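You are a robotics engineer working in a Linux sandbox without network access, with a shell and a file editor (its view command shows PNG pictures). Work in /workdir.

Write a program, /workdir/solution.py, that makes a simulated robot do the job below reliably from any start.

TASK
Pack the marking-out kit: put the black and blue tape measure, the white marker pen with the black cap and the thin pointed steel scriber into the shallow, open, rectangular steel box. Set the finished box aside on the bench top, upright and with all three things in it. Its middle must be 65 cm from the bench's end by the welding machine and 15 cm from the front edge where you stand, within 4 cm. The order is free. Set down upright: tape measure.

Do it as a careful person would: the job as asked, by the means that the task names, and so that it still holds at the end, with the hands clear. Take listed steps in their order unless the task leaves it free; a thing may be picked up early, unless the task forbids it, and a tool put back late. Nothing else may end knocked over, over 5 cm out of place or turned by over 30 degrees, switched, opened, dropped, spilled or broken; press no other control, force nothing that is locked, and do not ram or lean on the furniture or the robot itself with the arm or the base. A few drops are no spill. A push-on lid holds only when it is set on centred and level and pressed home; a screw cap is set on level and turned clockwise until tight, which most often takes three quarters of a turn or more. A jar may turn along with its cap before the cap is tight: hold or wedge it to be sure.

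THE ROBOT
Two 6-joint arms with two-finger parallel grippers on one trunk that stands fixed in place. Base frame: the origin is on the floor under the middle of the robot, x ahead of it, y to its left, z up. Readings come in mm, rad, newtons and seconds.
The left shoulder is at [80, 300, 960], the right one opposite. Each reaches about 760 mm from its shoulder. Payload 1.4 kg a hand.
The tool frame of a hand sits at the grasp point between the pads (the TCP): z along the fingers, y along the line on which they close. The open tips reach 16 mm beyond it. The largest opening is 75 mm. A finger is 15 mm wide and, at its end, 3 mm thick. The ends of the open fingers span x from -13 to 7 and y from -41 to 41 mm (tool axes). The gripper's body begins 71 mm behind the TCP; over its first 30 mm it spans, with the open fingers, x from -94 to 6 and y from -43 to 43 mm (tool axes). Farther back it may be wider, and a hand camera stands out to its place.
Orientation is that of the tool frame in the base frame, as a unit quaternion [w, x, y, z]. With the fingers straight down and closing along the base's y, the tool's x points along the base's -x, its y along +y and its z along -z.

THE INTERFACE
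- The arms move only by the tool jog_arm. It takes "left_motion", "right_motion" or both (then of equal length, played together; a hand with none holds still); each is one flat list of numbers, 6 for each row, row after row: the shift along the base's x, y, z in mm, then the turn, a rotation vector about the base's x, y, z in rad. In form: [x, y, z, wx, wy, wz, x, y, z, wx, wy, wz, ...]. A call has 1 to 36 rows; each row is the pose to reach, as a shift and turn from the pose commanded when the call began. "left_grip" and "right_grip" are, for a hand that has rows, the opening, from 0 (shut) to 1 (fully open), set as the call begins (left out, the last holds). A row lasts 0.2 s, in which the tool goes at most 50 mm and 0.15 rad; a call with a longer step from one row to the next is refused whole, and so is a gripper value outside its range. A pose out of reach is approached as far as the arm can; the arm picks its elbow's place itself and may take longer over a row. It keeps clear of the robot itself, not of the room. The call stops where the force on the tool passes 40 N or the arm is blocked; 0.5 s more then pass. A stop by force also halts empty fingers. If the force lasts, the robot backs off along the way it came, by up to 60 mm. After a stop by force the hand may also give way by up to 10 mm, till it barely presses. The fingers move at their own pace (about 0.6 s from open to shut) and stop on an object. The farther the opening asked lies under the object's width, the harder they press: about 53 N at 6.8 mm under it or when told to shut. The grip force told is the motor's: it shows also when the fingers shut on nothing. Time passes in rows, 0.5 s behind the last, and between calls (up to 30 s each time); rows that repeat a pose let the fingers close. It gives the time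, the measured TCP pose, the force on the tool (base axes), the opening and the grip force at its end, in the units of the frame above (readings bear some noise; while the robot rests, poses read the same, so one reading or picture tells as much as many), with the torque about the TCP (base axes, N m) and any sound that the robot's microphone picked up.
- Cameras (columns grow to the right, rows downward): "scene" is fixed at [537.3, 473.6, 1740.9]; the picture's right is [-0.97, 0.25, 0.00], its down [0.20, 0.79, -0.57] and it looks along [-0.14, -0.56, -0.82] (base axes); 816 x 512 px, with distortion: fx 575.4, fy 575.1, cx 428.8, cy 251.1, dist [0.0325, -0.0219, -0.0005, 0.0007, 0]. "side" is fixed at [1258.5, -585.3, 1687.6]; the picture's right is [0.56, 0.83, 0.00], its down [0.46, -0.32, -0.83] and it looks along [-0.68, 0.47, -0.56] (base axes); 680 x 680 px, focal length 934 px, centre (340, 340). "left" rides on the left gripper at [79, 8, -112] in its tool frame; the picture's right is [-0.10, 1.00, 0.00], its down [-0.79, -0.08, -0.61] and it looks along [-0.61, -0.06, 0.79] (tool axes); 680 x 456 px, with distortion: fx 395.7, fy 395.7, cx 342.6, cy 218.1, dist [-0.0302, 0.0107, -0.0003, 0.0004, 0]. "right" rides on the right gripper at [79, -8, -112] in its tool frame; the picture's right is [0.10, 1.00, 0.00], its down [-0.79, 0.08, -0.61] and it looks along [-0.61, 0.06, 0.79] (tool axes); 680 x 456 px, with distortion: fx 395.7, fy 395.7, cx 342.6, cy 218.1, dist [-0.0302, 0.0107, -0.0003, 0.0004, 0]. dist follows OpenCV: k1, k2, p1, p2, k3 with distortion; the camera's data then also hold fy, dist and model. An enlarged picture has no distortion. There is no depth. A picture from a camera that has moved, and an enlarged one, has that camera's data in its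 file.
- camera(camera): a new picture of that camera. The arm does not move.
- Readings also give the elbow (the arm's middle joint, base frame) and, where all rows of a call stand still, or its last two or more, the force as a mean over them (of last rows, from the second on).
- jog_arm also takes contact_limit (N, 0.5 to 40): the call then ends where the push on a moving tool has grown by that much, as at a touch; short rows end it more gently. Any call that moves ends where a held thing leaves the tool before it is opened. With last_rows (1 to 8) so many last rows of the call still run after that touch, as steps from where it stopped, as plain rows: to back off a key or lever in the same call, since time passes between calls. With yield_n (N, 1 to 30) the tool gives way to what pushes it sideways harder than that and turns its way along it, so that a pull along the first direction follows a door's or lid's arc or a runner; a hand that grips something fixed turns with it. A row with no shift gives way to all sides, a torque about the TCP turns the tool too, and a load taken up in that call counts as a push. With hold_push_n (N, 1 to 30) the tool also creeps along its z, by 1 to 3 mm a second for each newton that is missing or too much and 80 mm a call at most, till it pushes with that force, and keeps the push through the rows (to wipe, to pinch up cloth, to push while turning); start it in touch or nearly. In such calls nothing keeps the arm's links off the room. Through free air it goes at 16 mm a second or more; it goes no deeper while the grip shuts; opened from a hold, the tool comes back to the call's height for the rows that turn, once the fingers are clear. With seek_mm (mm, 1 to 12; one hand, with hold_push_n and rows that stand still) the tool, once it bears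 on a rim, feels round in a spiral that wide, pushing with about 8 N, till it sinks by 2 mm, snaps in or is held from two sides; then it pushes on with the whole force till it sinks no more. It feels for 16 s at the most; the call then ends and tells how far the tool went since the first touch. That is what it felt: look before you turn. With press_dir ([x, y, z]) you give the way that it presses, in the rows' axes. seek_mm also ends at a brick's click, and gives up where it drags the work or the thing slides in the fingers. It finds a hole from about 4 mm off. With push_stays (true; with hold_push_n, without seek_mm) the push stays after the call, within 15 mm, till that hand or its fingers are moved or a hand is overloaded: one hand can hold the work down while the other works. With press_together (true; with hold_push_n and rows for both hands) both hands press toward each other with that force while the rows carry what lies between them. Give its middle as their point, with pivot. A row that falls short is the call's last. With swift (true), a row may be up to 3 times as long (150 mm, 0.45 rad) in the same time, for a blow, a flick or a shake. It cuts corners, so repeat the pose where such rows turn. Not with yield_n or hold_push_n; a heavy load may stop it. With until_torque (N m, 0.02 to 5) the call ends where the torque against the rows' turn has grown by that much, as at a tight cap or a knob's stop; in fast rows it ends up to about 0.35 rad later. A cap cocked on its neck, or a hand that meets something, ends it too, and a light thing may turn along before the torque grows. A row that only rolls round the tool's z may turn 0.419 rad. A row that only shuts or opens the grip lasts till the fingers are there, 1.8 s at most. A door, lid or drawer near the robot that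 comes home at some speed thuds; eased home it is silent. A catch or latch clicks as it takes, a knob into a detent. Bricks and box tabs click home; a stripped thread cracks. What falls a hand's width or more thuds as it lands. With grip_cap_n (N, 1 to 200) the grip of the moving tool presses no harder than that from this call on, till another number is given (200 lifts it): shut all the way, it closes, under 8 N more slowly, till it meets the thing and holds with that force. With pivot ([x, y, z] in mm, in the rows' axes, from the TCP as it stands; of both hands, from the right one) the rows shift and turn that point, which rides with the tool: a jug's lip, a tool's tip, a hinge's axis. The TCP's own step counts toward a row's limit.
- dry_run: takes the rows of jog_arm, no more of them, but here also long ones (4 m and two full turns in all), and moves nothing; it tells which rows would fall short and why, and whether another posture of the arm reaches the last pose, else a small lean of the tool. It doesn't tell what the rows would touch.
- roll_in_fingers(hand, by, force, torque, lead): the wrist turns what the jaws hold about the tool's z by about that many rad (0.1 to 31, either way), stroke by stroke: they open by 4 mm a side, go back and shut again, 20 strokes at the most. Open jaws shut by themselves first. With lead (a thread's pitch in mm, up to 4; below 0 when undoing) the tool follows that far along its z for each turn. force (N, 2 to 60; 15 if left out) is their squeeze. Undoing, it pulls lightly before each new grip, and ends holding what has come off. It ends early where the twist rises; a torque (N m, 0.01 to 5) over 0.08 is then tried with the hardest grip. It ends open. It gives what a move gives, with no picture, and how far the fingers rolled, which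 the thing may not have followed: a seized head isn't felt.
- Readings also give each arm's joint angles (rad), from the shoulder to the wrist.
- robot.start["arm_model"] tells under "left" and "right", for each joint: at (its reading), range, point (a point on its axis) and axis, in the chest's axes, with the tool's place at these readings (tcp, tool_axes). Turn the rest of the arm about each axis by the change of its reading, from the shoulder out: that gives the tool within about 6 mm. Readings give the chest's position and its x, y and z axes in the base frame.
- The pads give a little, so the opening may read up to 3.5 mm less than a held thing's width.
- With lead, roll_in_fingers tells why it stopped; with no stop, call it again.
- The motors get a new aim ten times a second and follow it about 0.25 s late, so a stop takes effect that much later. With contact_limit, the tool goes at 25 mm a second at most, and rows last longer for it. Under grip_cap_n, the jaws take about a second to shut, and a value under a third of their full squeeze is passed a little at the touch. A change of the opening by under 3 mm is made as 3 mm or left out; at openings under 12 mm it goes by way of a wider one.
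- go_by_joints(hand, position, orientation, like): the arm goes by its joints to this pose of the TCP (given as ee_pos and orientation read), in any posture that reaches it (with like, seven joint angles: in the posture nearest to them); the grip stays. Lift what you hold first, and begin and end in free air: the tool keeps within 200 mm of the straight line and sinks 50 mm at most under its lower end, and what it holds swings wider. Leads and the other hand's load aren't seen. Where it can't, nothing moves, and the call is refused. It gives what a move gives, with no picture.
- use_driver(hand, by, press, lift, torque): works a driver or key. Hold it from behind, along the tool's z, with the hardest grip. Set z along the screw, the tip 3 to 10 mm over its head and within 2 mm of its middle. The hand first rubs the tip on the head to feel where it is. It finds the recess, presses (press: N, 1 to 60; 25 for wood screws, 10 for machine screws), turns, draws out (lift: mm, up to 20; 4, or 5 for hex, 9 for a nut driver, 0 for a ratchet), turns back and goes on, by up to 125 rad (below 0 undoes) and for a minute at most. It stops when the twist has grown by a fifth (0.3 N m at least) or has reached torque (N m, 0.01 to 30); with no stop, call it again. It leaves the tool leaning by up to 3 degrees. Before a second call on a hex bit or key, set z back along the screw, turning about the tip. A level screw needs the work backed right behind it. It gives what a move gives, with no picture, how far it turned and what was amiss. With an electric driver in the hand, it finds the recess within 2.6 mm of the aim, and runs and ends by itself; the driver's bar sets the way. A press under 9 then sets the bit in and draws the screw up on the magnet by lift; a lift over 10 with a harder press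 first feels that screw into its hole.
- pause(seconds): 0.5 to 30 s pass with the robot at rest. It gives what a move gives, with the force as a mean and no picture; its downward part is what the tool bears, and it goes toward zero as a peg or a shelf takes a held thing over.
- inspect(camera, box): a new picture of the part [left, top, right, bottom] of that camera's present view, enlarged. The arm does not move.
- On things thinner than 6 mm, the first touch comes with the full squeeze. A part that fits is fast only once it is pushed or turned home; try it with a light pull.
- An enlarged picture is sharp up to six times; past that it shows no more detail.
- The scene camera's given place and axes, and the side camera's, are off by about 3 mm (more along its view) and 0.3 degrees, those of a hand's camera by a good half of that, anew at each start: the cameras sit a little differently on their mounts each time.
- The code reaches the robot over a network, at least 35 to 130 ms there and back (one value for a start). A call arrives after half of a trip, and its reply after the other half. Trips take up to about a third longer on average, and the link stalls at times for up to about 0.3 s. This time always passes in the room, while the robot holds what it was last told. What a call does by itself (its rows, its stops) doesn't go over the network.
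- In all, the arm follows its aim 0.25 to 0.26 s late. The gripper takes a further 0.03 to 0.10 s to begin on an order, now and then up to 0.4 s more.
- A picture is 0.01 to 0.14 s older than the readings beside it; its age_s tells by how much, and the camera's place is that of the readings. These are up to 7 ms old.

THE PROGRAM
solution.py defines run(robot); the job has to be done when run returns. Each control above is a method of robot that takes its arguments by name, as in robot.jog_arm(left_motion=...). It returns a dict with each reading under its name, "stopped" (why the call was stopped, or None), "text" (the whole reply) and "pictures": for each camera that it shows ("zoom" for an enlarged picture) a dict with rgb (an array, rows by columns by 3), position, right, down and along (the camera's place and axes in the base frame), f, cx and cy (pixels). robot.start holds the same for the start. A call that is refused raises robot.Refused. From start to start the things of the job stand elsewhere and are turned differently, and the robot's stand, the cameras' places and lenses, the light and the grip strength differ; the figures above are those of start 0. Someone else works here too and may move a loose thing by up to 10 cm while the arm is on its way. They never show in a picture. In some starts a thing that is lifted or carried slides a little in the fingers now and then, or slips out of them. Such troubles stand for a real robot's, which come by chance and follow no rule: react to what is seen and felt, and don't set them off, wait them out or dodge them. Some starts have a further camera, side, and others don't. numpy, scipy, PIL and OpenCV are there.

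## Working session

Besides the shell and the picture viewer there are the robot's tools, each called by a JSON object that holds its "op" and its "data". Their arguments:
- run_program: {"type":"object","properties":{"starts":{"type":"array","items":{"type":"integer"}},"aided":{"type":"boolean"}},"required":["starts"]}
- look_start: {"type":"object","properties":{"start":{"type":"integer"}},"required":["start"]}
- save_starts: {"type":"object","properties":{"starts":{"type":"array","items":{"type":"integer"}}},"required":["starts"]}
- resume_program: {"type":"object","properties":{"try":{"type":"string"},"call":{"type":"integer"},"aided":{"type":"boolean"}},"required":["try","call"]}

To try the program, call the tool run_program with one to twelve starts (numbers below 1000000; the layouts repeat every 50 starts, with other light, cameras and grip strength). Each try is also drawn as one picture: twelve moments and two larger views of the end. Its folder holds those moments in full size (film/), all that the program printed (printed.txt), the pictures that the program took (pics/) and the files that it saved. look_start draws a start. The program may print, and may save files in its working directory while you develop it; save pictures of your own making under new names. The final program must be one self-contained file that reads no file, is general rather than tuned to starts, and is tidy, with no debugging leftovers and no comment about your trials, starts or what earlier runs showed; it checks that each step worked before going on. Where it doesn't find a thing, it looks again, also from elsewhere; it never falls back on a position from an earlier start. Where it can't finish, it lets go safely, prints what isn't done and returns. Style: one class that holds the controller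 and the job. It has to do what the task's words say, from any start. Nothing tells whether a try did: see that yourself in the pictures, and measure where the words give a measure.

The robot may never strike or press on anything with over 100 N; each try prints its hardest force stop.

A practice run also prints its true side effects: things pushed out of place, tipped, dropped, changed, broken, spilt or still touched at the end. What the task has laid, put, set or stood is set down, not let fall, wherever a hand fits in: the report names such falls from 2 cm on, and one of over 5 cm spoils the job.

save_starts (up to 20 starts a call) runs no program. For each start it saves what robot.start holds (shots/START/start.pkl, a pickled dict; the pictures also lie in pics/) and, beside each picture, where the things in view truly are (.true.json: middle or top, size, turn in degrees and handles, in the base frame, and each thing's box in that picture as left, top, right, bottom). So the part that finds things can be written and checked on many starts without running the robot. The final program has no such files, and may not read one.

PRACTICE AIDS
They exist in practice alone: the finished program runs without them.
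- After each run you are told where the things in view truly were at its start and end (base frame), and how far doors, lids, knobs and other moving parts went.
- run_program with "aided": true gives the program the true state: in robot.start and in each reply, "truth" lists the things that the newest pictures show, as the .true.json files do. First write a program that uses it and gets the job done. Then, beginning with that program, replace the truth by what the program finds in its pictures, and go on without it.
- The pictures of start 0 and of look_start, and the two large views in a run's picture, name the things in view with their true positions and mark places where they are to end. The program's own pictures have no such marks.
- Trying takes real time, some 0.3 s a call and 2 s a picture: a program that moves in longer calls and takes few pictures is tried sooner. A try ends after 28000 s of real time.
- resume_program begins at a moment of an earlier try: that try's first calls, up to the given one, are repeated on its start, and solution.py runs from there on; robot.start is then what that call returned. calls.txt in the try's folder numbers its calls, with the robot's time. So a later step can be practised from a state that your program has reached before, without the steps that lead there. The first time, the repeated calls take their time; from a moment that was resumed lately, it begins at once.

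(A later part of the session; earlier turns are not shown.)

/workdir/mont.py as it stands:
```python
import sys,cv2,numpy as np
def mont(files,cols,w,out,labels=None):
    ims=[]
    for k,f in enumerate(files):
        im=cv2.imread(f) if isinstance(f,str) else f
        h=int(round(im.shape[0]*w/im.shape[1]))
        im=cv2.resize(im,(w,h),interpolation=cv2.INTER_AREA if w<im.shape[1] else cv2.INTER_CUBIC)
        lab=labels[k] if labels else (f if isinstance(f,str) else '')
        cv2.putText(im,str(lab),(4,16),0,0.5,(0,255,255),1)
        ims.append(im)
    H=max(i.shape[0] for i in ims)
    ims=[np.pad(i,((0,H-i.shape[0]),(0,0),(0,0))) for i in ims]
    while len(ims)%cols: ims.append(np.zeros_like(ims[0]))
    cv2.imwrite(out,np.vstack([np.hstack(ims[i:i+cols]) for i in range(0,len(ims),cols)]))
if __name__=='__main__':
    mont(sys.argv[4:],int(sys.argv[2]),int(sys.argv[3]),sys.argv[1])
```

```bash
cd /workdir && cat src/1_geometry.py src/3_bench.py
```

```text
"""Packs the marking-out kit into the steel box and sets the box aside on the bench.

Lengths are in mm, angles in rad, all in the robot's base frame. A place on the bench is
(x, y, yaw); a pose of a hand is its grasp point and its rotation matrix.
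"""
from types import SimpleNamespace

import cv2
import numpy as np
from scipy.optimize import least_squares
from scipy.spatial.transform import Rotation

# The job and its things.
FROM_END, FROM_FRONT, TOLERANCE = 650.0, 150.0, 40.0
BENCH, BOX_FLOOR, WALL = 900.0, 903.0, 2.5
FREE_DEPTH = 350.0  # farther from the front edge the bench is taken up by the welder's work
ORDER = ("scriber", "marker", "tape")
SIZE = {"box": (240.0, 135.0, 30.0), "tape": (72.0, 32.0, 66.0), "fallen tape": (66.0, 68.0, 32.0),
        "marker": (135.0, 19.0, 18.0), "scriber": (150.0, 10.0, 10.0)}

# The arms: base yaw, shoulder, elbow, wrist pitch, wrist sway and roll.
SIDE = {"left": 1.0, "right": -1.0}
OTHER = {"left": "right", "right": "left"}
UPPER_ARM, FOREARM, KINK, WRIST = 264.0, 252.2, 0.240, 74.0
WRIST_IN_TOOL = np.array([-44.0, 0.0, -166.3])
JOINT_LOW = np.array([-1.9, -0.9, 0.48, -1.536, -1.536, -2.059])
JOINT_HIGH = np.array([1.9, 1.9, 2.9, 1.536, 1.536, 2.059])
WIDEST = 75.0
UP = np.array([0.0, 0.0, 1.0])


# ---------------------------------------------------------------- geometry

def turn(vector):
    return Rotation.from_rotvec(vector).as_matrix()


def length(vectors):
    return np.linalg.norm(vectors, axis=-1)


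def unit(vectors):
    return vectors / length(vectors)[..., None]


def level(yaw):
    """The horizontal unit vector with this heading."""
    return np.stack([np.cos(yaw), np.sin(yaw), np.zeros_like(yaw)], -1)


def wrap(angle, period=2 * np.pi):
    return (angle + period / 2) % period - period / 2


def combos(*axes):
    """Every combination of the given values, one to a row."""
    return np.stack(np.meshgrid(*axes, indexing="ij"), -1).reshape(-1, len(axes)).astype(float)


def placed(places, points):
    """Points given in a thing's own frame, for each of the places: (places, points, 3)."""
    cos, sin = np.cos(places[:, 2:]), np.sin(places[:, 2:])
    x, y, z = points.T
    return np.stack([places[:, :1] + cos * x - sin * y, places[:, 1:2] + sin * x + cos * y, z + 0 * cos], -1)


def within(place, points):
    """The x and y of points in the frame of a place."""
    cos, sin = np.cos(place[2]), np.sin(place[2])
    x, y = points[..., 0] - place[0], points[..., 1] - place[1]
    return cos * x + sin * y, cos * y - sin * x


def forms_of(name):
    """The names of the ways in which a thing may stand or lie."""
    return ("tape", "fallen tape") if name.endswith("tape") else (name,)


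def in_base(balls, point, frame):
    """Balls (x, y, z, radius) of the tool frame, at a pose of the tool."""
    return np.c_[point + balls[:, :3] @ frame.T, balls[:, 3]]


def nearer_hand(place):
    return "left" if place[1] > 0 else "right"


def shoulder_of(hand):
    return np.array([60.0, 300.0 * SIDE[hand], 960.0])


def joints_for(hand, point, frame):
    """Joint angles for tool poses. Out of reach, the elbow comes out straight."""
    wrist = point + frame @ WRIST_IN_TOOL - shoulder_of(hand)
    yaw = np.arctan2(wrist[..., 1], wrist[..., 0])
    out, z = level(yaw), frame[..., 2]
    pitch = np.arctan2((z * out).sum(-1), z[..., 2]) % (2 * np.pi)
    sway = np.arcsin(np.clip((z * np.cross(UP, out)).sum(-1), -1, 1))
    far = length(wrist[..., :2]) - 20.0 - WRIST * np.sin(pitch)
    high = wrist[..., 2] - WRIST * np.cos(pitch)
    bend = np.arccos(np.clip((far ** 2 + high ** 2 - UPPER_ARM ** 2 - FOREARM ** 2) / (2 * UPPER_ARM * FOREARM), -1, 1))
    shoulder = np.arctan2(far, high) - np.arctan2(FOREARM * np.sin(bend), UPPER_ARM + FOREARM * np.cos(bend))
    unrolled = np.cos(pitch)[..., None] * out - np.sin(pitch)[..., None] * UP
    roll = np.arctan2(-(unrolled * frame[..., 1]).sum(-1), (unrolled * frame[..., 0]).sum(-1))
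    return np.stack([yaw, shoulder, bend + KINK, pitch - shoulder - bend - KINK, sway, roll], -1)


def chain_for(hand, joints):
    """The shoulder, elbow, wrist pitch axis and wrist middle, and the tool's frame."""
    shoulder, elbow, wrist, sway, roll = (joints[..., k, None] for k in range(1, 6))
    out, pitch = level(joints[..., 0]), shoulder + elbow + wrist

    def ray(angle):
        return np.sin(angle) * out + np.cos(angle) * UP

    links = [shoulder_of(hand) + 20.0 * out, UPPER_ARM * ray(shoulder),
             FOREARM * ray(shoulder + elbow - KINK), WRIST * ray(pitch)]
    z = np.cos(sway) * ray(pitch) + np.sin(sway) * np.cross(UP, out)
    unrolled = ray(pitch + np.pi / 2)
    x = np.cos(roll) * unrolled + np.sin(roll) * np.cross(z, unrolled)
    return np.cumsum(links, axis=0), np.stack([x, np.cross(z, x), z], -1)


def pose_for(hand, joints):
    chain, frame = chain_for(hand, joints)
    return chain[-1] - frame @ WRIST_IN_TOOL, frame


def aimed(heading, tilt, lean):
    """Tool frames: fingers down, swung toward the heading by tilt, then sideways by lean."""
    angles = np.stack(np.broadcast_arrays(heading, lean, -tilt), -1)
    return Rotation.from_euler("ZXY", angles).as_matrix() * np.array([-1.0, 1.0, -1.0])


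def hand_balls(hand, opening):
    """The fingers, the gripper's body and its camera as balls (x, y, z, radius) in the tool frame."""
    balls = []
    for z in (13.0, 7.0, 0.0, -8.0, -17.0, -27.0, -38.0, -50.0, -63.0):
        thick = np.interp(-z, (-16, 0, 24, 50), (3, 5, 12, 21))
        back = np.interp(-z, (-16, 0, 24, 50, 60), (-7, -14, -32, -60, -94))
        radius = max(3.0, 0.55 * thick)
        for x in np.linspace(back + radius, 7 - radius, int((7 - back) / (radius + 6)) + 1):
            balls += [(x, side * (opening + thick) / 2, z, radius) for side in (1, -1)]
    balls += [(x, y, -78.0, 18.0) for x in (-76, -44, -10) for y in (-30, -10, 10, 30)]
    balls += [(-44.0, 0.0, z, 36.0) for z in (-110, -140, -170)]
    balls += [(x, 8 * SIDE[hand], -124.0, 8.0) for x in (10, 35, 60)]
    return np.array(balls + [(85.0, 8 * SIDE[hand], -120.0, 15.0)])


def arm_balls(hand, joints, opening):
    """The whole arm as balls in the base frame."""
    chain = chain_for(hand, joints)[0]
    links = [(chain[0] - 80 * UP, chain[0]), *zip(chain, chain[1:])]
    motor = chain[3] + 50 * np.cross(chain[3] - chain[2], np.cross(UP, level(joints[0]))) / WRIST
    middles = np.vstack([np.linspace(a, b, 7) for a, b in links] + [motor])
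    return np.vstack([np.c_[middles, np.full(len(middles), 56.0)], in_base(hand_balls(hand, opening), *pose_for(hand, joints))])


# ---------------------------------------------------------------- the bench top

CELL = 2.0
BENCH_GRID = combos(np.arange(200, 900, CELL), np.arange(-1100, 700, CELL), [BENCH]).reshape(350, 900, 3)


# The errors that are estimated: the scene camera's shift and turn, and what each arm's joint readings are off by.
JOINT_ERRORS = {"left": slice(6, 12), "right": slice(12, 18)}
DRIFT = np.diag([0.0] * 6 + [0.002 ** 2] * 12)


def first_doubt(scene):
    """The covariance of the errors before any picture. The joints' errors turn a hand more than they shift its fingertips."""
    postures = combos((-0.4, 0.4), [0.7], [1.1], [1.0], [0], [0])

    def surprise(errors):
        shifts = [pose_for(hand, postures + errors[part])[0] - pose_for(hand, postures)[0] for hand, part in JOINT_ERRORS.items()]
        return np.r_[scene.axes @ errors[:3] / (3, 3, 6), errors[3:6] / 0.005, errors[6:] / 0.05, np.ravel(shifts) / 4]

    slopes = np.array([surprise(1e-4 * nudge) / 1e-4 for nudge in np.eye(18)])
    return np.linalg.inv(slopes @ slopes.T)


def on_bench(eye, ways):
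    return eye + ways * (BENCH - eye[2]) / ways[..., 2:]


def recast(scene, errors, points):
    """Where points of the bench top truly lie that the scene camera, taken as given, puts here."""
    return on_bench(scene.eye + errors[:3], (points - scene.eye) @ turn(errors[3:6]).T)


def charted(scene, errors, points):
    """The reverse of recast."""
    return on_bench(scene.eye, (points - scene.eye - errors[:3]) @ turn(errors[3:6]))


def last_edge(view, patch, rows, plain, least):
    """The last of the first rows of a patch of the bench's plane that is a colour step with a plain stretch behind it."""
    colour = look_up(layer(view, view.colour, 0.8, patch.mean((0, 1))), pixels(view, patch))
    steps = np.ma.masked_invalid(cv2.filter2D(colour[3:] - colour[:-3], -1, np.full((1, 9), 1 / 9)))
    steps = np.ma.concatenate([steps.mean(2, keepdims=True), 2 * (steps - steps.mean(2, keepdims=True))], 2)
    sizes = np.ma.median(np.ma.sqrt((steps ** 2).sum(2)), 1).filled(0) * (steps[..., 0].count(1) * CELL >= least)
    for k in range(rows, 5, -1):
        behind = sizes[k + 7:k + int(plain / CELL)]
        if sizes[k] == sizes[k - 5:k + 6].max() > max(0.045, 2 * behind.max()) and (behind > 0).mean() > 0.3:
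            return patch[k + 1:k + 3].mean((0, 1))
    return None


def grain(view, grid, front):
    """The mottling of the bare bench top on the grid, and where it can be trusted."""
    light = look_up(layer(view, view.light, 0.8, grid.mean((0, 1))), pixels(view, grid))
    steep = (view.eye[2] - BENCH) / length(grid - view.eye) > 0.25
    seen = (np.isfinite(light) & steep & (grid[..., 0] > front + 8)).astype(np.float32)
    light = np.nan_to_num(light)

    def smooth(sigma):
        return cv2.GaussianBlur(light * seen, (0, 0), sigma) / (cv2.GaussianBlur(seen, (0, 0), sigma) + 1e-4)

    outlines = (np.abs(smooth(1) - smooth(3)) * seen > 0.07).astype(np.uint8)
    seen = seen * (1 - cv2.dilate(outlines, np.ones((7, 7), np.uint8)))
    return np.clip(smooth(1) - smooth(4), -0.04, 0.04) * seen, seen


def grain_matches(view, cells, chart, front, reach):
    """Bench points as the view places them, where the same patches lie on the chart, whose cells truly lie as given,
    and how many patches were sought."""
    half, shift = 16, int(reach / CELL)
    i, j = ((view.eye[:2] - BENCH_GRID[0, 0, :2]) / CELL).astype(int)
    window = np.s_[max(i - 220, 0):max(i + 260, 64), max(j - 260, 0):max(j + 260, 64)]
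    grid, known, trusted = cells[window], np.pad(chart[0][window], shift), chart[1][window]
    marks, seen = grain(view, grid, front - reach)
    found, sought = [], 0
    for i in range(half, grid.shape[0] - half, 12):
        for j in range(half, grid.shape[1] - half, 12):
            patch = np.s_[i - half:i + half, j - half:j + half]
            if seen[patch].mean() < 0.55 or trusted[patch].mean() < 0.3:
                continue
            sought += 1
            around = known[i - half:i + half + 2 * shift, j - half:j + half + 2 * shift]
            fits = cv2.matchTemplate(around, marks[patch], cv2.TM_CCORR_NORMED)
            _, best, _, (x, y) = cv2.minMaxLoc(fits)
            if best > 0.35 and 0 < x < 2 * shift and 0 < y < 2 * shift:
                peak = [k - shift + (a - b) / (2 * (a + b - 2 * best) - 1e-9)
                        for k, a, b in ((y, fits[y - 1, x], fits[y + 1, x]), (x, fits[y, x - 1], fits[y, x + 1]))]
                found.append((grid[i, j], BENCH_GRID[window][i, j] + CELL * np.r_[peak, 0]))
    return *np.reshape(found, (-1, 2, 3)).transpose(1, 0, 2), sought


def agreeing(eye, seen, known):
    """The largest set of matches that one small turn of the camera explains."""
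    rays, wanted = unit(seen - eye), unit(known - eye)
    best = np.zeros(len(rays), bool)
    for pair in np.random.default_rng(0).integers(len(rays), size=(300, 2)) if len(rays) else ():
        if length(rays[pair[0]] - rays[pair[1]]) > 0.15:
            swing = Rotation.align_vectors(wanted[pair], rays[pair])[0]
            fits = length(swing.apply(rays) - wanted) < 0.018
            if swing.magnitude() < 0.2 and fits.sum() > best.sum():
                best = fits
    return best
```

```bash
cd /workdir && cat src/4_planning.py src/dev_log.py; cat sm.py lg.sh
```

```text
# ---------------------------------------------------------------- planning

TILTS = np.radians([-30, -15, 0, 10, 20, 28, 35, 41, 46, 50, 53])
PLAY = 11.0  # how much wider than a thing the fingers open to let go of it


def grasp(openings, tips, along=(0,), skew=(0,), lean=(0,), run_ups=(0,)):
    """How a thing may be taken: how wide open (the best first), with the tips how high, where along it,
    how many degrees askew and leaning, and after sliding in along it from how far."""
    return SimpleNamespace(openings=openings, tips=tips, along=along, skew=skew, lean=lean, run_ups=run_ups)


GRIPS = {"scriber": grasp((42, 60, 26), (0,), (-68, -60, -45, -30, -10, 10, 30), (0, 15, 30, 45), (0, 4)),
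         "marker": grasp((64, 75, 52, 34), (1,), (-62, -55, -45, -30, -10, 10, 30, 45, 55, 62), (0, 15, 28, 38, 46), (0, 12)),
         "tape": grasp((75, 52), (28, 38), skew=(0, 12, 24)),
         "fallen tape": grasp((75,), (6,), along=(12,), run_ups=(0, 20, 40)),
         "box": grasp((32, 18), (6,))}


def both_ways(degrees):
    return np.radians(np.unique(np.r_[degrees, np.negative(degrees)]))


def block_of(name, place):
    """A thing as a block: x, y, yaw, half length, half width and the height of its top."""
    return (*place, SIZE[name][0] / 2, SIZE[name][1] / 2, BOX_FLOOR + SIZE[name][2])


def walls_of(place):
    long, wide, high = SIZE["box"][0] / 2, SIZE["box"][1] / 2, BENCH + SIZE["box"][2]
    middles = placed(place[None], np.array([(0, wide - 1, 0), (0, 1 - wide, 0), (long - 1, 0, 0), (1 - long, 0, 0)]))[0]
    return [(x, y, place[2] + k // 2 * np.pi / 2, (long, wide)[k // 2], WALL / 2, high) for k, (x, y, _) in enumerate(middles)]


def widened(blocks, margin):
    return [(*block[:3], block[3] + margin, block[4] + margin, block[5]) for block in blocks]


def outlines(name, places):
    """Points all over the foot of a thing, out to its outline, for each of the places."""
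    return placed(places, combos(*(np.linspace(-size / 2, size / 2, int(size / 22) + 2) for size in SIZE[name][:2]), [BENCH]))


def load_balls(name, place, floor, point, frame):
    """A thing that stands at the place, as balls in the frame of a tool at this pose."""
    radius = min(SIZE[name]) / 2
    grid = combos(*(np.linspace(radius - size / 2, size / 2 - radius, int(size / radius) - 1) for size in SIZE[name]))
    middles = placed(place[None], grid + (floor + SIZE[name][2] / 2) * UP)[0]
    return np.c_[(middles - point) @ frame, np.full(len(grid), 1.2 * radius)]


def gaps(points, radii, blocks):
    """The least distance between each set of balls and the blocks; below zero where they overlap."""
    least = np.full(points.shape[:-2], 999.0)
    for block in blocks:
        x, y = within(block, points)
        beyond = np.stack([np.abs(x) - block[3], np.abs(y) - block[4], points[..., 2] - block[5]], -1)
        distance = length(np.maximum(beyond, 0)) + np.minimum(beyond.max(-1), 0) - radii
        least = np.minimum(least, distance.min(-1))
    return least


def hand_gaps(hand, points, frames, opening, blocks):
    """How far the hand at these poses is from the blocks and, but for its fingers, from the bench top."""
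    balls = hand_balls(hand, opening)
    middles = points[:, None] + balls[:, :3] @ frames.transpose(0, 2, 1)
    above = (middles[..., 2] - balls[:, 3])[:, balls[:, 2] < -30].min(1) - BOX_FLOOR
    return np.minimum(gaps(middles, balls[:, 3], blocks), above + 3)


def tightness(gap, wanted):
    """The cost of having less room than wanted."""
    return np.where(gap < 1.5, np.inf, 4 * np.maximum(1 - gap / wanted, 0) ** 2)


def cramped(name, gap):
    """The cost of setting a thing down this close to something. The tape, which may topple, needs the most room."""
    return 2.2 * tightness(gap - 4, 17.0) if name == "tape" else 1.6 * tightness(gap - 4, 15.0)


def strain(joints):
    """The cost of being near the joints' limits."""
    spare = np.minimum(joints - JOINT_LOW, JOINT_HIGH - joints) / [0.3, 0.3, 0.35, 0.2, 0.2, 0.2]
    return np.where(spare.min(-1) < 0, np.inf, 1.5 * (np.maximum(1 - spare, 0) ** 2).sum(-1))


def stance(spots, tips, headings, tilts, leans, opening):
    """Tool poses with the fingers' ends on either side of the spots and their lowest corner at the height of tips."""
    frames = aimed(headings, tilts, leans)
    points = spots - 12 * frames[..., 2]
    lowest = points[:, 2] + (frames[:, 2] @ combos((-7, 7), (-opening / 2 - 3, opening / 2 + 3), [16]).T).min(1)
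    rising = unit(UP - frames[:, 2:, 1] * frames[..., 1])
    return points + rising * ((tips - lowest) / rising[:, 2])[:, None], frames


def hoisted(hand, joints, height):
    """The posture with the hand raised by turning the shoulder alone, which is always within reach."""
    radius = length((pose_for(hand, joints)[0] - shoulder_of(hand))[..., :2]) - 20
    raised = np.array(joints)
    raised[..., 1] -= np.arcsin(np.minimum(height / radius, 0.7))
    return raised


def raised(hand, joints, height):
    """The posture from which a soft arm, which drifts outward as it sinks, comes down at this one."""
    point, frame = pose_for(hand, joints)
    above = joints_for(hand, point + height * UP - 4 * level(joints[0]), frame)
    return above if np.isfinite(strain(above)) else hoisted(hand, joints, height)


def table(**columns):
    """The options, one to a row, that aren't ruled out, the cheapest first."""
    cost = columns["cost"]
    columns = {key: values if np.ndim(values) else np.full(len(cost), values) for key, values in columns.items()}
    order = np.argsort(cost)[:np.isfinite(cost).sum()]
    return np.rec.fromarrays([values[order] for values in columns.values()],
                             [(key, float, values.shape[1:]) for key, values in columns.items()])


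def checked(hand, offsets, poses, opening, blocks, cost, wanted=10.0, most=2500):
    """Joint angles for the poses, and their cost with that of strain and of tight room added."""
    joints = joints_for(hand, *poses)
    cost = cost + strain(joints - np.minimum(offsets, [9, 9, 0.08, 9, 9, 9]))
    best = np.argsort(cost)[:min(most, np.isfinite(cost).sum())]
    room = np.full(len(cost), np.inf)
    room[best] = tightness(hand_gaps(hand, poses[0][best], poses[1][best], opening, blocks), wanted)
    return joints, cost + room


def pick_options(hand, offsets, name, place, floor, blocks, front):
    """The ways to take a thing. Closing on it askew turns it to the heading of the hand."""
    grip, found = GRIPS[name], []
    along, flip, skew, tilt, lean, run_up, tips = combos(grip.along, (0, np.pi), both_ways(grip.skew), TILTS,
                                                         both_ways(grip.lean), grip.run_ups, grip.tips).T
    spots = np.r_[place[:2], floor + SIZE[name][2] / 2] + along[:, None] * level(place[2])
    cost = (along / 50) ** 2 + (skew / 0.4) ** 2 + (lean != 0) + 0.6 * (tilt / 0.7) ** 2 + (run_up.max() - run_up) / 10
    cost += (tips - tips.min()) / 3 + 2 * np.clip((front + 15 - spots[:, 0]) / 15, 0, 2)
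    cost += np.maximum(np.abs(along) - 0.41 * SIZE[name][0], 0)
    levers = np.linspace(-0.5, 0.5, 9) * (SIZE[name][0] - SIZE[name][1]) - along[:, None]
    swept = np.hstack([spots[:, None] + levers[..., None] * level(place[2] + share * skew)[:, None] for share in (0.5, 1)])
    cost += 8 * (skew != 0) * (gaps(swept, SIZE[name][1] / 2, blocks) < 0)
    for rank, opening in enumerate(grip.openings):
        points, frames = stance(spots, floor + tips, place[2] + flip + skew, tilt, lean, opening)
        between = points[:, None] + combos((-4, 4), np.linspace(-opening / 2, opening / 2, 14), [13]) @ frames.transpose(0, 2, 1)
        total = cost + np.where(gaps(between, 6.0, blocks) < 0, np.inf, 0)
        joints, total = checked(hand, offsets, (points, frames), opening, [*blocks, block_of(name, place)], total)
        if run_up.any():
            joints, total = checked(hand, offsets, (points - run_up[:, None] * level(place[2]), frames), opening, blocks, total)
        found.append(table(cost=total + 0.2 * rank, joints=joints, opening=opening, run_up=run_up, ahead=along * np.cos(flip),
                           flip=flip, tilt=tilt, tips=tips, width=SIZE[name][1]))
    found = np.sort(np.concatenate(found), order="cost").view(np.recarray)
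    return found[np.sort(np.unique(np.c_[found.ahead, found.tilt], axis=0, return_index=True)[1])][:30]


def righting(picks):
    """The picks of a fallen tape from which a quarter turn stands it up, as they hold it after that turn."""
    picks = picks.copy()
    wanted = picks.tilt - np.cos(picks.flip) * np.pi / 2
    picks.tilt = np.clip(wanted, np.radians(-41), np.radians(53))
    picks.cost += ((wanted - picks.tilt) / 0.1) ** 2
    picks.ahead, picks.flip, picks.tips = 0.0, np.pi / 2, 13.0
    return picks[np.abs(wanted - picks.tilt) < 0.16]


def put_options(hand, offsets, name, picks, spots, floor, blocks):
    """The ways to set a thing, taken as in one of the picks, down at one of the spots (x, y, yaw, cost)."""
    opening = min(picks.width[0] + PLAY, WIDEST)
    pick, spot, lean = combos(np.arange(len(picks)), np.arange(len(spots)), both_ways(GRIPS[name].lean)).T
    held, (x, y, yaw, cost) = picks[pick.astype(int)], spots[spot.astype(int)].T
    middles = np.c_[x, y, np.full(len(x), floor + SIZE[name][2] / 2)] + held.ahead[:, None] * level(yaw + held.flip)
    poses = stance(middles, floor + held.tips, yaw + held.flip, held.tilt, lean, opening)
    joints, cost = checked(hand, offsets, poses, opening, blocks, cost + held.cost + 3 * np.abs(lean))
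    return table(cost=cost, joints=joints, pick=pick, place=np.c_[x, y, yaw])


def free_spots(name, places, blocks, front):
    """Those of the places at which the thing has room and is borne by the bench, with the cost of tight room."""
    feet = outlines(name, places)
    cost = cramped(name, gaps(feet, 0.0, blocks)) + np.where(places[:, 0] < front + 20, np.inf, 0)
    cost += np.clip((front + 10 - feet[..., 0].min(1)) / 25, 0, 2)
    return np.c_[places, cost][np.isfinite(cost)]


def box_spots(name, box, blocks, front):
    """Places for a thing inside the box."""
    yaws = np.radians(np.arange(0, 360, 15 if name == "tape" else 7.5))
    inside = combos(np.arange(-90, 91, 10), np.arange(-45, 46, 7.5), yaws)
    inside = inside[(np.abs(outlines(name, inside)[..., :2]) < np.array(SIZE["box"][:2]) / 2 - 8).all((1, 2))]
    places = placed(box[None], inside * [1, 1, 0])[0] + (inside[:, 2:] + box[2]) * UP
    return free_spots(name, places, blocks, front)


def ease(name, spots, hand, tilts=TILTS):
    """The cost of reaching each of the spots with the one of these tilts that suits it best."""
    spot, tilt = combos(np.arange(len(spots)), tilts).T
    x, y, heading = spots[spot.astype(int), :3].T
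    poses = stance(np.c_[x, y, BENCH + 0 * x], BENCH + GRIPS[name].tips[0], heading, tilt, 0.0, 0.0)
    cost = strain(joints_for(hand, *poses)) + 0.6 * (tilt / 0.7) ** 2
    return cost.reshape(len(spots), len(tilts)).min(1)


def bench_spots(name, near, hand, blocks, front):
    """Roomy places on the bench top, the cheaper the nearer they are and the more ways the hand has to take the thing there."""
    places = combos(np.arange(front + 25, front + 260, 25), np.arange(-480, 481, 40), np.radians(np.arange(0, 360, 20)))
    spots = free_spots(name, places, widened(blocks, 35), front)
    outward = unit(spots[:, :2] - shoulder_of(hand)[:2])
    spots[:, 3] += length(spots[:, :2] - near[:2]) / 300 + length(level(spots[:, 2])[:, :2] - outward)
    for tilt in TILTS[[4, 6, 8]]:
        spots[:, 3] += np.minimum(ease(name, spots, hand, [tilt]), 4)
    return spots


def later_spots(name, spots, hand):
    """The better spots for a thing that this hand is nearer to, with the cost of reaching them added."""
    cost = spots[:, 3] + np.minimum(ease(name, spots, hand), ease(name, spots, OTHER[hand]) + 3)
    return np.c_[spots[:, :3], cost][np.argsort(cost)[:500]]


def crowding(name, spots, later):
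    """For each spot of a thing, the least cost of the spots that it leaves for one or two later things (name, spots)."""
    def clashes(name, spots, other, other_spots):
        feet = outlines(other, other_spots[:, :3])
        return np.array([cramped(other, gaps(feet, 0.0, [block_of(name, spot[:3])]) - 2) for spot in spots])

    left = later[0][1][:, 3] + clashes(name, spots, *later[0])
    if len(later) > 1:
        pairs = later[1][1][:, 3] + clashes(*later[0], *later[1])
        left += np.array([(pairs + row).min(1) for row in clashes(name, spots, *later[1])])
    return np.minimum(left.min(1), 20.0)


def away_from(block, box, front):
    """A point near by to take the box to, so that there is room round the block."""
    targets = box + combos(np.arange(-120, 121, 40), np.arange(-120, 121, 40), [0])
    feet = outlines("box", targets)
    worth = np.minimum(gaps(feet, 0.0, [block]), 80) - length(targets - box) / 10
    worth[(feet[..., 0].min(1) < front - 25) | (feet[..., 0].max(1) > front + FREE_DEPTH - 15)] = -np.inf
    return targets[worth.argmax(), :2]


def shift_options(hand, offsets, box, target, contents, loose, front):
    """The ways to pinch a wall of the box and take it all or part of the way to the target."""
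    long, wide = np.array(SIZE["box"][:2]) / 2 - 1
    holds = np.vstack([combos(np.arange(-90, 91, 30), (-wide, wide), (0, np.pi), TILTS),
                       combos((-long, long), (-36, 0, 36), (-np.pi / 2, np.pi / 2), TILTS)])

    def poses(boxes, holds):
        spots = boxes * [1, 1, 0] + holds[:, :1] * level(boxes[:, 2]) + holds[:, 1:2] * level(boxes[:, 2] + np.pi / 2)
        return stance(spots + BENCH * UP, BENCH + GRIPS["box"].tips[0], boxes[:, 2] + holds[:, 2], holds[:, 3], 0.0, 0.0)

    tries = [checked(hand, offsets, poses(box[None], holds), opening, [*walls_of(box), *contents, *loose],
                     length(holds[:, :2]) / 50 + 0.4 * (holds[:, 3] / 0.7) ** 2, wanted=11.0) for opening in GRIPS["box"].openings]
    costs = np.array([cost for _, cost in tries])
    swing, share = combos(np.radians(np.arange(-75, 76, 15)), (1, 0.7, 0.4)).T
    ways = box + np.linspace(0, 1, 7)[1:, None] * np.c_[share[:, None] * (target - box[:2]), swing][:, None]
    feet = outlines("box", ways.reshape(-1, 3)).reshape(len(ways), -1, 3)
    limit = max(front + FREE_DEPTH - 15, outlines("box", box[None])[..., 0].max())
    rest = (1 - share) * length(target - box[:2]) / 8 + 1.5 * np.abs(swing)
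    rest += np.where((feet[..., 0].max(1) > limit) | (gaps(feet, 0.0, loose) < 4), np.inf, 0)

    hold, way = combos(np.flatnonzero(np.isfinite(costs.min(0))), np.arange(len(ways))).astype(int).T
    route = joints_for(hand, *poses(ways[way].reshape(-1, 3), np.repeat(holds[hold], 6, 0))).reshape(-1, 6, 6)
    return table(cost=costs.min(0)[hold] + rest[way] + strain(route - offsets).max(1), joints=tries[0][0][hold], route=route,
                 opening=np.take(GRIPS["box"].openings, costs.argmin(0)[hold]), place=ways[way, -1])


# ---- development logging
import pickle, time, traceback
NAMES={'steel tray':'box','tape measure':'tape','marker pen':'marker','scriber':'scriber'}
def run(robot):
    LOG=open('log.txt','w'); keep=[]; T={}; depth=[0]; calls=[0]; W={}
    def say(*a): print('  '*depth[0],*a,file=LOG,flush=True)
    def truth(r):
        for t in r.get('truth') or []:
            if t['name'] in NAMES and 'centre' in t: T[NAMES[t['name']]]=np.r_[t['centre'][:2],np.radians(t['yaw']),t['centre'][2]]
            if 'strip' in t['name']: T['goal']=np.array([t['top'][0]+10,t['top'][1]-80])
    truth(robot.start)
    def f(x):
        if isinstance(x,np.ndarray) and x.dtype.kind=='f' and x.size<7: return str(x.round(2 if abs(x).max()<7 else 1).tolist())
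        if isinstance(x,(float,np.floating)): return '%.2f'%x
        if isinstance(x,(str,bool,np.bool_,int,type(None))): return str(x)
        if isinstance(x,tuple) and len(x)<4: return '('+','.join(map(f,x))+')'
        return '.'
    class Spy:
        start=robot.start; Refused=robot.Refused
        def __getattr__(s,k):
            g=getattr(robot,k)
            def h(**a):
                r=g(**a); calls[0]+=1; truth(r)
                if r.get('stopped'): say('STOP',calls[0],r['stopped'])
                if 'sound' in r.get('text','').lower(): say('SOUND',calls[0],[l for l in r['text'].split('\n') if 'sound' in l.lower()])
                return r
            return h
    j=KitPacker(Spy())
    def wrapm(n):
        g=getattr(j,n)
        def h(*a,**k):
            if n=='hand_view': W['hand']=a[0]
            if n=='set_down': W['want']=pose_for(a[0].hand,a[0].put.joints)[0]
            if n in ('carry','pack','shift_box','reach_for','survey','still_there','find','set_aside','let_go'): say('>',n,*map(f,a),'call',calls[0]); depth[0]+=1; r=g(*a,**k); depth[0]-=1
            else: r=g(*a,**k)
            ex=''
            if n in('hand_view','scene_view'):
                keep.append((n,{x:(cv2.imencode('.png',np.clip(np.exp(y)-7.5,0,255).astype(np.uint8))[1] if x=='colour' else cv2.imencode('.png',y)[1] if x=='hidden' else y) for x,y in vars(r).items() if x not in('light','blue')},{x:y.copy() for x,y in T.items()},{x:y.copy() for x,y in j.places.items()},j.front)); ex='view %d call %d'%(len(keep)-1,calls[0])
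            if n=='calibrate': ex=str(np.degrees(j.offsets(W['hand'])).round(1).tolist())+' scene %s'%np.r_[j.errors[:3],np.degrees(j.errors[3:6])].round(1).tolist(); a=(W['hand'],)
            if n=='candidates': ex=' '.join('%.2f%s'%(x[0],'f'*(x[1][0]=='f')) for x in r[:3])+(' rival %.2f'%max(x[0] for x in r if x[1]!=r[0][1]) if 'tape' in a[0] else '')+' '+f(r[0][2])+(' err '+f(np.r_[r[0][2][:2]-T[k0][:2],np.degrees(wrap(r[0][2][2]-T[k0][2],np.pi))].round())+' z%.0f'%T[k0][3] if (k0:=a[0].split()[-1]) in T else '')
            if n=='plan' and r: ex='cost %.1f %s pick %.1f tilt %d ahead %d open %d put %s'%(r.put.cost,r.hand,r.pick.cost,np.degrees(r.pick.tilt),r.pick.ahead,r.pick.opening,f(r.put.place))
            if n=='touch_down' and 'want' in W: r_=j.pose(a[0])[0]-W['want']; say('touch',f(r_),'F',f(np.array(j.readings[a[0]+'_ft_force']))); return r
            if n=='reach_for' and r is not None: W['want']=pose_for(a[0],r)[0]
            if n=='settle': ex='miss '+f(j.pose(a[0])[0]-pose_for(a[0],a[1][-1])[0])
            if n in('touch_down','grip'): ex='F '+f(np.array(j.readings[a[0]+'_ft_force']))+' open %.1f call %d'%(j.opening(a[0]),calls[0])
            if n=='survey': ex='front %s goal %s true %s'%(f(j.front),f(recast(j.scene,j.errors,j.goal)[:2]),f(T.get('goal')))
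            say(n,*[f(x) for x in a if f(x)!='.' and not(isinstance(x,np.ndarray) and x.size==6)],'->',f(r),ex)
            return r
        setattr(j,n,h)
    for n in 'carry pack shift_box reach_for survey still_there find hand_view scene_view calibrate candidates plan settle touch_down grip set_aside let_go set_down'.split():
        if hasattr(j,n): wrapm(n)
    global refined
    r0=refined
    def refined(fit,name,place):
        r=r0(fit,name,place)
        if traceback.extract_stack()[-2].name!='search': say('refined',name,'%.2f'%r[0],f((r[1]-place)*[1,1,57.3]))
        return r
    try: j.run(); say('END',j.done,'calls',calls[0])
    except Exception: say(traceback.format_exc()); print(traceback.format_exc()[-600:])
    pickle.dump(keep,open('views.pkl','wb'))
import glob,re,sys,numpy as np
for p in sorted(q for pat in sys.argv[1:] for q in glob.glob(f'runs/{pat}/log.txt')):
    L=open(p).read(); ev=[]
    for l in L.split('\n'):
        l=l.strip()
        if m:=re.match(r'> (carry|shift_box) (\w+)',l+' x'.replace('x','')): ev.append(' '+(m[2][0].upper() if m[1]=='carry' else 'B'))
        elif l.startswith('> shift_box'): ev.append(' B')
        elif m:=re.match(r'touch \[(.*?)\]',l): t=eval(m[1]); ev.append('%+.0f'%t[2]+('(%.0f)'%np.hypot(*t[:2]) if np.hypot(*t[:2])>7 else ''))
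        elif l.startswith('STOP'): ev.append('[slip]' if 'left the tool' in l else '[STOP]')
        elif l.startswith('SOUND'): ev.append('[snd]')
        elif l.startswith('set_down') and 'False' in l: ev.append('[nodown]')
        elif l.startswith('reach_for') and 'None' in l: ev.append('[noreach]')
        elif l.startswith('still_there') and 'None' in l: ev.append('[gone]')
        elif l.startswith('settle') and 'False' in l: ev.append('~')
        elif l.startswith('find') and 'False' in l: ev.append('[lost %s]'%l.split()[1])
        elif l.startswith('plan') and ' 900.00' in l and 'None' not in l: ev.append('[bench]')
        elif l.startswith('Traceback'): ev.append('[CRASH]')
    g=re.search(r'goal (\[.*?\]) true (\[.*?\])',L); g=np.subtract(eval(g[1]),eval(g[2])).round().astype(int).tolist() if g else ''
    print(p[5:8],p[14:-8].ljust(4),''.join(ev),g,'cal %d/%d'%(len(re.findall('calibrate .* True',L)),len(re.findall('calibrate ',L))),re.findall(r'calls \d+',L)[-1:])
#!/bin/bash
# compact log: lg.sh folder from-pattern
grep -v -E '^\s*(> find|find .* True|> still|still_there|> reach|reach_for .*\[|settle .* True|calibrate .* True)' runs/$1/log.txt | sed -E 's/^ +//; s/-> \. //; s/scene_view.*view ([0-9]+) call ([0-9]+)/S\1@\2/; s/hand_view (l|r).*view ([0-9]+) call ([0-9]+)/H\1\2@\3/; s/candidates ([a-z ]+) [\[(][^])]*[])] /c \1 r/' | sed -n "/$2/,\$p" | tr '\n' '|' | sed -E 's/\|(> )/\n\1/g; s/\|(plan|STOP|SOUND|END)/\n\1/g' | cut -c1-${3:-900}; echo
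```

```bash
cd /workdir && ./lg.sh 022_start240 'pack marker' 1400 | head -40; ls runs/022_start240 runs/022_start240/pics | head -80
```

```text
> pack marker call 100|S48@101|c box r130 0.97 0.69 0.60 [455.6, -14.2, 1.6] err [6.0, 6.0, 1.0] z915|S49@102|c marker r130 1.02 0.65 0.38 [591.9, 83.9, 4.2] err [4.0, 4.0, 0.0] z909|S50@103|c tape r130 1.07 1.07 0.58 rival 0.53 [492.1, -213.7, 1.1] err [8.0, 1.0, -2.0] z933
plan marker 903.00 [591.9, 83.9, 4.2] cost 2.1 left pick 2.1 tilt 41 ahead 10 open 64 put [477.6, 16.2, 7.7]
> carry marker . call 103|Hl51@105|Hl52@107|refined marker 0.84 [-4.89, -1.26, -0.69]|grip left 64.00 -> True F [1.2, 0.4, 0.4] open 63.7 call 108|touch [1.15, -0.07, -1.1] F [0.4, -0.9, 6.1]|grip left 0.00 -> True F [-4.5, 2.5, 1.0] open 15.4 call 118|Hl53@122|refined box 0.47 [-0.7, 7.5, 0.0]|S54@123|refined box 0.48 [-2.07, -2.13, 0.0]|set_down -> False |S55@125|c box r130 0.78 0.78 0.69 [476.3, -68.8, -0.0] err [26.0, -49.0, 90.0] z915
plan marker 903.00 [591.9, 83.9, 4.2] 5.00 cost 4.3 left pick 2.1 tilt 41 ahead 10 open 64 put [446.5, -38.6, 3.1]|calibrate left -> False [0.6, 3.1, -4.6, 4.7, 1.7, 1.2] scene [-4.6, 2.4, 3.4, 0.3, 0.3, 0.9]|calibrate left -> False [0.6, 3.1, -4.6, 4.7, 1.7, 1.2] scene [-4.6, 2.4, 3.4, 0.3, 0.3, 0.9]|Hl56@127|refined box 0.32 [4.16, -6.33, 2.41]|S57@128|refined box 0.27 [-1.54, 1.47, -4.21]|set_down -> False |S58@130|c box r130 0.91 0.91 0.67 [473.8, -67.6, 3.2] err [24.0, -48.0, -90.0] z915
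plan marker 903.00 [591.9, 83.9, 4.2] 10.00 cost 8.1 left pick 2.1 tilt 41 ahead 10 open 64 put [453.6, -45.3, 9.3]|calibrate left -> False [0.6, 3.1, -4.6, 4.7, 1.7, 1.2] scene [-4.6, 2.4, 3.4, 0.3, 0.3, 0.9]|calibrate left -> False [0.6, 3.1, -4.6, 4.7, 1.7, 1.2] scene [-4.6, 2.4, 3.4, 0.3, 0.3, 0.9]|Hl59@132|refined box 0.22 [-1.5, -9.6, 1.4]|S60@133|refined box 0.23 [-3.18, -3.44, 4.41]|settle left -> False miss [5.13, -4.45, 1.8]|touch [2.3, -1.6, 17.7] F [-0.9, -1.3, 6.8]|set_down -> True |grip left 30.00 -> True F [0.2, -0.3, 4.9] open 30.4 call 143|carry marker -> None |S61@147|c box r130 0.85 0.63 0.59 [453.4, -12.8, 1.6] err [3.0, 7.0, 1.0] z915|Hl62@149|c marker r70 0.79 0.60 0.41 [453.4, -41.1, 2.9] err [0.0, -1.0, -3.0] z928|pack marker -> True 
> pack tape call 149|S63@151|c box r130 0.97 0.73 0.56 [453.1, -12.8, 1.6] err [3.0, 7.0, 1.0] z915|S64@152|c tape r130 1.07 1.07 0.57 rival 0.53 [490.7, -212.3, 1.1] err [7.0, 3.0, -1.0] z933
plan tape 903.00 [490.7, -212.3, 1.1] cost 0.3 right pick 0.1 tilt 20 ahead 0 open 75 put [446.8, -92.9, 6.3]
> carry tape . call 152|Hr65@154|Hr66@156|refined tape 0.77 [0.7, 0.79, 6.82]|grip right 75.00 -> True F [-0.6, -0.6, 1.2] open 75.0 call 157|grip right 0.00 -> True F [-4.7, -0.7, -0.3] open 31.7 call 165|Hr67@169|refined box 0.81 [-1.49, -1.53, 0.4]|touch [-2.51, -1.6, 0.75] F [5.1, 3.3, 4.7]|set_down -> True |grip right 43.00 -> True F [-0.3, 0.7, 0.2] open 42.8 call 176|carry tape -> None |S68@179|c box r130 0.99 0.71 0.54 [453.4, -12.2, 1.6] err [3.0, 8.0, 1.0] z915|Hr69@181|c tape r70 0.89 0.62 0.60 rival 0.55 [448.9, -90.6, 0.0] err [6.0, 6.0, 2.0] z937|pack tape -> True 
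> set_aside call 181|S70@183|c box r130 0.99 0.73 0.55 [453.8, -15.8, 1.6] err [4.0, 4.0, 0.0] z915
> shift_box [506.9, -199.4] call 183|Hr71@185|Hr72@187|refined box 0.80 [3.63, -3.87, 0.4]|grip right 32.00 -> True F [-0.7, -1.7, -0.8] open 32.2 call 188|grip right 0.00 -> True F [0.1, 1.1, 4.9] open 2.8 call 207|grip right 32.00 -> True F [-2.3, 0.3, 2.2] open 32.0 call 215|shift_box [506.9, -199.4] -> True |S73@219|c box r130 0.93 0.93 0.82 [504.6, -199.0, 1.6] err [7.0, 4.0, 1.0] z915|set_aside -> True 
> pack scriber call 219|S74@220|c box r130 0.94 0.91 0.39 [504.9, -198.4, 1.6] err [7.0, 5.0, 0.0] z915|Hr75@222|c scriber r70 0.88 0.77 0.49 [481.8, -161.8, 4.5] err [6.0, 10.0, 1.0] z908|pack scriber -> True 
> pack marker call 222|S76@224|c box r130 0.92 0.90 0.43 [505.2, -198.4, 1.6] err [7.0, 5.0, 1.0] z915|Hr77@226|c marker r70 0.75 0.50 0.41 [509.4, -216.8, 3.0] err [9.0, 7.0, 2.0] z927|pack marker -> True 
> pack tape call 226|S78@228|c box r130 0.91 0.83 0.68 [505.5, -198.7, 1.6] err [7.0, 4.0, 1.0] z915|Hr79@230|c tape r70 0.85 0.85 0.59 rival 0.47 [503.6, -277.5, 0.0] err [14.0, 4.0, 2.0] z937|pack tape -> True 
> set_aside call 230|S80@232|c box r130 0.93 0.82 0.61 [506.5, -198.4, 1.6] err [8.0, 5.0, 1.0] z915|set_aside -> True 
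END {'scriber': True, 'marker': True, 'tape': True, 'box': np.True_} calls 232|

runs/022_start240:
calls.txt
film
film.png
log.txt
pics
printed.txt
solution.py
views.pkl

runs/022_start240/pics:
000_left.json
000_left.png
000_right.json
000_right.png
000_scene.json
000_scene.png
000_side.json
000_side.png
004_scene.json
004_scene.png
005_zoom.json
005_zoom.png
007_zoom.json
007_zoom.png
008_zoom.json
008_zoom.png
009_zoom.json
009_zoom.png
012_left.json
012_left.png
014_left.json
014_left.png
019_right.json
019_right.png
021_right.json
021_right.png
024_right.json
024_right.png
027_right.json
027_right.png
029_right.json
029_right.png
032_zoom.json
032_zoom.png
033_scene.json
033_scene.png
034_zoom.json
034_zoom.png
036_zoom.json
036_zoom.png
037_zoom.json
037_zoom.png
040_right.json
040_right.png
042_scene.json
042_scene.png
043_zoom.json
043_zoom.png
044_zoom.json
044_zoom.png
045_zoom.json
045_zoom.png
048_left.json
048_left.png
051_scene.json
051_scene.png
052_zoom.json
052_zoom.png
054_zoom.json
054_zoom.png
055_zoom.json
055_zoom.png
058_left.json
058_left.png
061_zoom.json
061_zoom.png
062_zoom.json
062_zoom.png
063_zoom.json
```

```bash
cd /workdir && python3 vw.py 3 520 022_start240:48,53,54,55,62,77
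```

```text
(no output)
```

View /workdir/v/a.png

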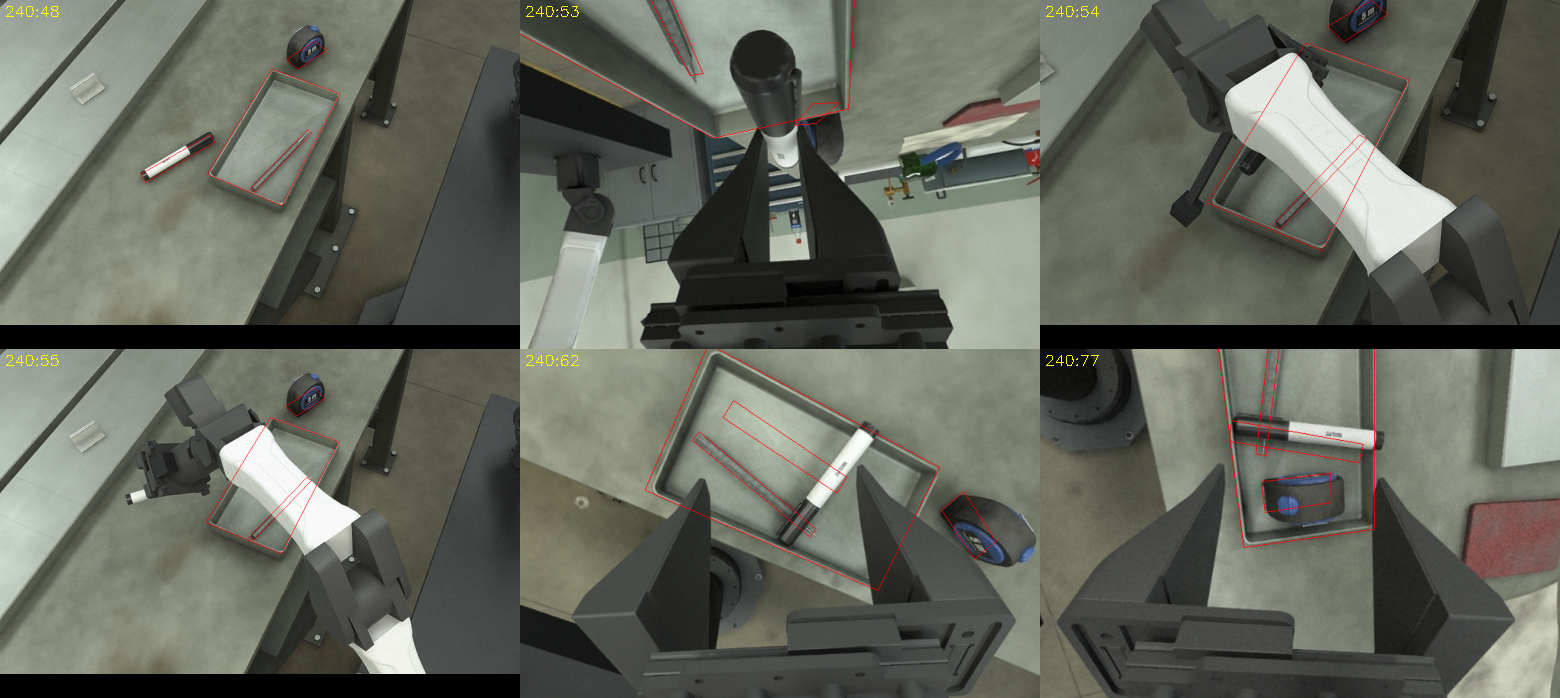

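```bash
cd /workdir && cat evb.py; cat vw.py | head -30; python3 sm.py '02[0-2]*' | grep -c gone; python3 sm.py '02[0-2]*' | grep gone
```

```text
import sol
from vw import *
import glob,re,os
from multiprocessing import Pool
cv2.setNumThreads(1)
def collect(f):
    V=load_views(f); L=open(f'runs/{f}/log.txt').read().split('\n'); out=[]; k=None; n=0; kinds={}
    for i,l in enumerate(L):
        m=re.search(r'_view .*view (\d+) call',l)
        if m: k=int(m[1])
        if 'candidates box' in l:
            n+=1
            if l.startswith('       c'): kinds[k]='carry'
            elif n in(1,6,9,11,13): kinds[k]='parked'
        if 'refined box' in l: kinds[k]='hand' if V[k][0]=='hand_view' else 'hid'
    ks=[k for k in kinds if kinds[k]!='hand']+[k for k in kinds if kinds[k]=='hand'][int(f[-1])%2::2]
    return [(kinds[k],f,k,V[k]) for k in ks if 'box' in V[k][3]]+[('whole',f,0,V[0][:4]+(V[6][4],))]
if not os.path.exists('evb.pkl'):
    pickle.dump(sum([collect(p.split('/')[1]) for p in sorted(glob.glob('runs/019*/views.pkl')+glob.glob('runs/02[01]*/views.pkl'))],[]),open('evb.pkl','wb'))
S=pickle.load(open('evb.pkl','rb')); S=[s for i,s in enumerate(S) if s[0]=='parked' or s[0]=='whole' and i%3==0]
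def one(i):
    kind,f,k,(_,d,T,P,front)=S[i]; j=KitPacker.__new__(KitPacker); j.places=dict(P); j.front=front; v=j.without_others(mk(d),'box'); t=T['box'][:3]
    s,p=sol.refined(v,"box",t); s,p=sol.refined(v,"box",p)
    F=search(v,'box',t if kind!='whole' else (560,0),130 if kind!='whole' else 400,(front,front+350))
    false=max([o[0] for o in F if length(o[1][:2]-t[:2])>30],default=0); hit=max([o[0] for o in F if length(o[1][:2]-p[:2])<5],default=0)
    rng=np.random.default_rng(i); mv=max(sol.refined(v,'box',t+np.r_[level(rng.uniform(0,6.28))[:2]*rng.uniform(30,100),rng.normal(0,.15)])[0] for _ in range(3))
    return kind,s,false,length(p[:2]-t[:2]),hit,f[9:]+':'+str(k),mv,F[0][0],length(F[0][1][:2]-t[:2])
if __name__=='__main__':
    if len(sys.argv)>1: exec(open(sys.argv[1]).read(),sol.__dict__)
    with Pool(2) as p: R=p.map(one,range(len(S)))
    for kind in('whole','parked'):
        r=[x for x in R if x[0]==kind]; a=np.array([x[1:5] for x in r]); q=lambda x,ps:np.percentile(x,ps).round(2)
        print(kind,len(r),'true',q(a[:,0],[0,5,25,50]),'false',q(a[:,1],[50,95,100]),'margin',q(a[:,0]-a[:,1],[0,5,50]),'err',q(a[:,2],[50,95]),'moved',q([x[6] for x in r],[50,95,100]),'missed',(a[:,3]<a[:,0]-.05).sum(),[x[5] for x in sorted(r,key=lambda x:x[1]-x[2])[:3]])
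        if kind in('whole','parked'): print('    top',q([x[7] for x in r],[0,5,25,50]),'err',q([x[8] for x in r],[50,90,95,100]),[(x[5],round(x[1],2),round(x[7],2),round(x[8])) for x in r if x[7]<x[1]-.08])
import pickle,sys,numpy as np,cv2
from sol import *
from mont import mont
def load_views(folder):
    out=[]
    for n,d,T,P,front in pickle.load(open(f'/workdir/runs/{folder}/views.pkl','rb')):
        out.append((n,d,T,P,front))
    return out
def mk(d):
    rgb=cv2.imdecode(d['colour'],1).astype(np.float32); c=np.log(rgb+8)
    return SimpleNamespace(eye=d['eye'],axes=d['axes'],lens=d['lens'],colour=c,light=np.log(rgb.mean(2)+8),blue=c[...,2]-c[...,:2].mean(2),hidden=cv2.imdecode(d['hidden'],0))
def draw(e,what='P'):
    n,d,T,P,front=e; v=mk(d); im=cv2.imdecode(d['colour'],1)[:,:,::-1].copy()
    for name,p in (P if what=='P' else T).items():
        if name in SIZE:
            u=pixels(v,placed(p[None,:3],np.array([(-1,-1,0),(1,-1,0),(1,1,0),(-1,1,0)])*np.array(SIZE[name])/2+[0,0,930 if name=='box' else 903]))[0]
            if abs(u).max()<3000: cv2.polylines(im,[u.astype(np.int32)],True,(0,0,255) if what=='P' else (0,255,0),1)
    return im
if __name__=='__main__':
    ims=[];labs=[];C={}
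    for a in sys.argv[3:]:
        f,ks=a.split(':'); V=load_views(f)
        for k in ks.split(','): ims.append(draw(V[int(k)])); labs.append(f[9:]+':'+k)
    mont(ims,int(sys.argv[1]),int(sys.argv[2]),'v/a.png',labs)
11
020 221   S[gone][noreach] S-1+0 M-3+1 T+1 B [-1, -7] cal 24/25 ['calls 169']
020 223   S-2-3 M[gone][noreach] M-5-7 T+1 B [-1, -10] cal 22/25 ['calls 176']
020 224   S[gone][noreach] S-1(10) S-0-0 M-3-2 T+6 B [-11, 21] cal 26/29 ['calls 183']
020 227   S-1-0 M-3[gone][nodown]+2 T+2 B [-6, -5] cal 21/24 ['calls 172']
021 229   S[gone][noreach] S-6-2 M+3+3 T-0 B [5, -111] cal 22/27 ['calls 183']
021 230   S-1-2 M-4-3 T-6 B T[gone][nodown]-2 [2, 13] cal 24/31 ['calls 208']
021 237   S[gone][noreach] S[gone][noreach] S-53 S-56 S[gone][noreach] S-56 S[gone][noreach] S[gone][noreach] S-58 S[gone][noreach] S[gone][noreach] M-4-1 T+1 B[bench] S[gone][noreach][bench] S-52[bench][bench] S[gone][noreach][bench] S-60[bench][bench] S[gone][noreach][bench] S-52[bench] [-9, -17] cal 38/56 ['calls 387']
021 240   S[gone][noreach] S-2[gone][nodown]-1 M-2[gone][nodown][gone][nodown][gone][nodown][bench]~+30[nodown][bench]+2(202)-1(205) M-2-1 T-0 B [8, 3] cal 30/31 ['calls 237']
022 237   S-0+1 M-1-1 T[slip][nodown] T+5 B[gone][noreach] B [-7, -9] cal 29/34 ['calls 198']
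022 240   S+0[gone][nodown]+1 S[gone][noreach] M-1[gone][nodown][gone][nodown]~+18 T+1 B [-1, -5] cal 29/35 ['calls 232']
022 249   S[gone][noreach] S-1+2 M-3+4 T+1 B [-4, -11] cal 29/29 ['calls 189']
```

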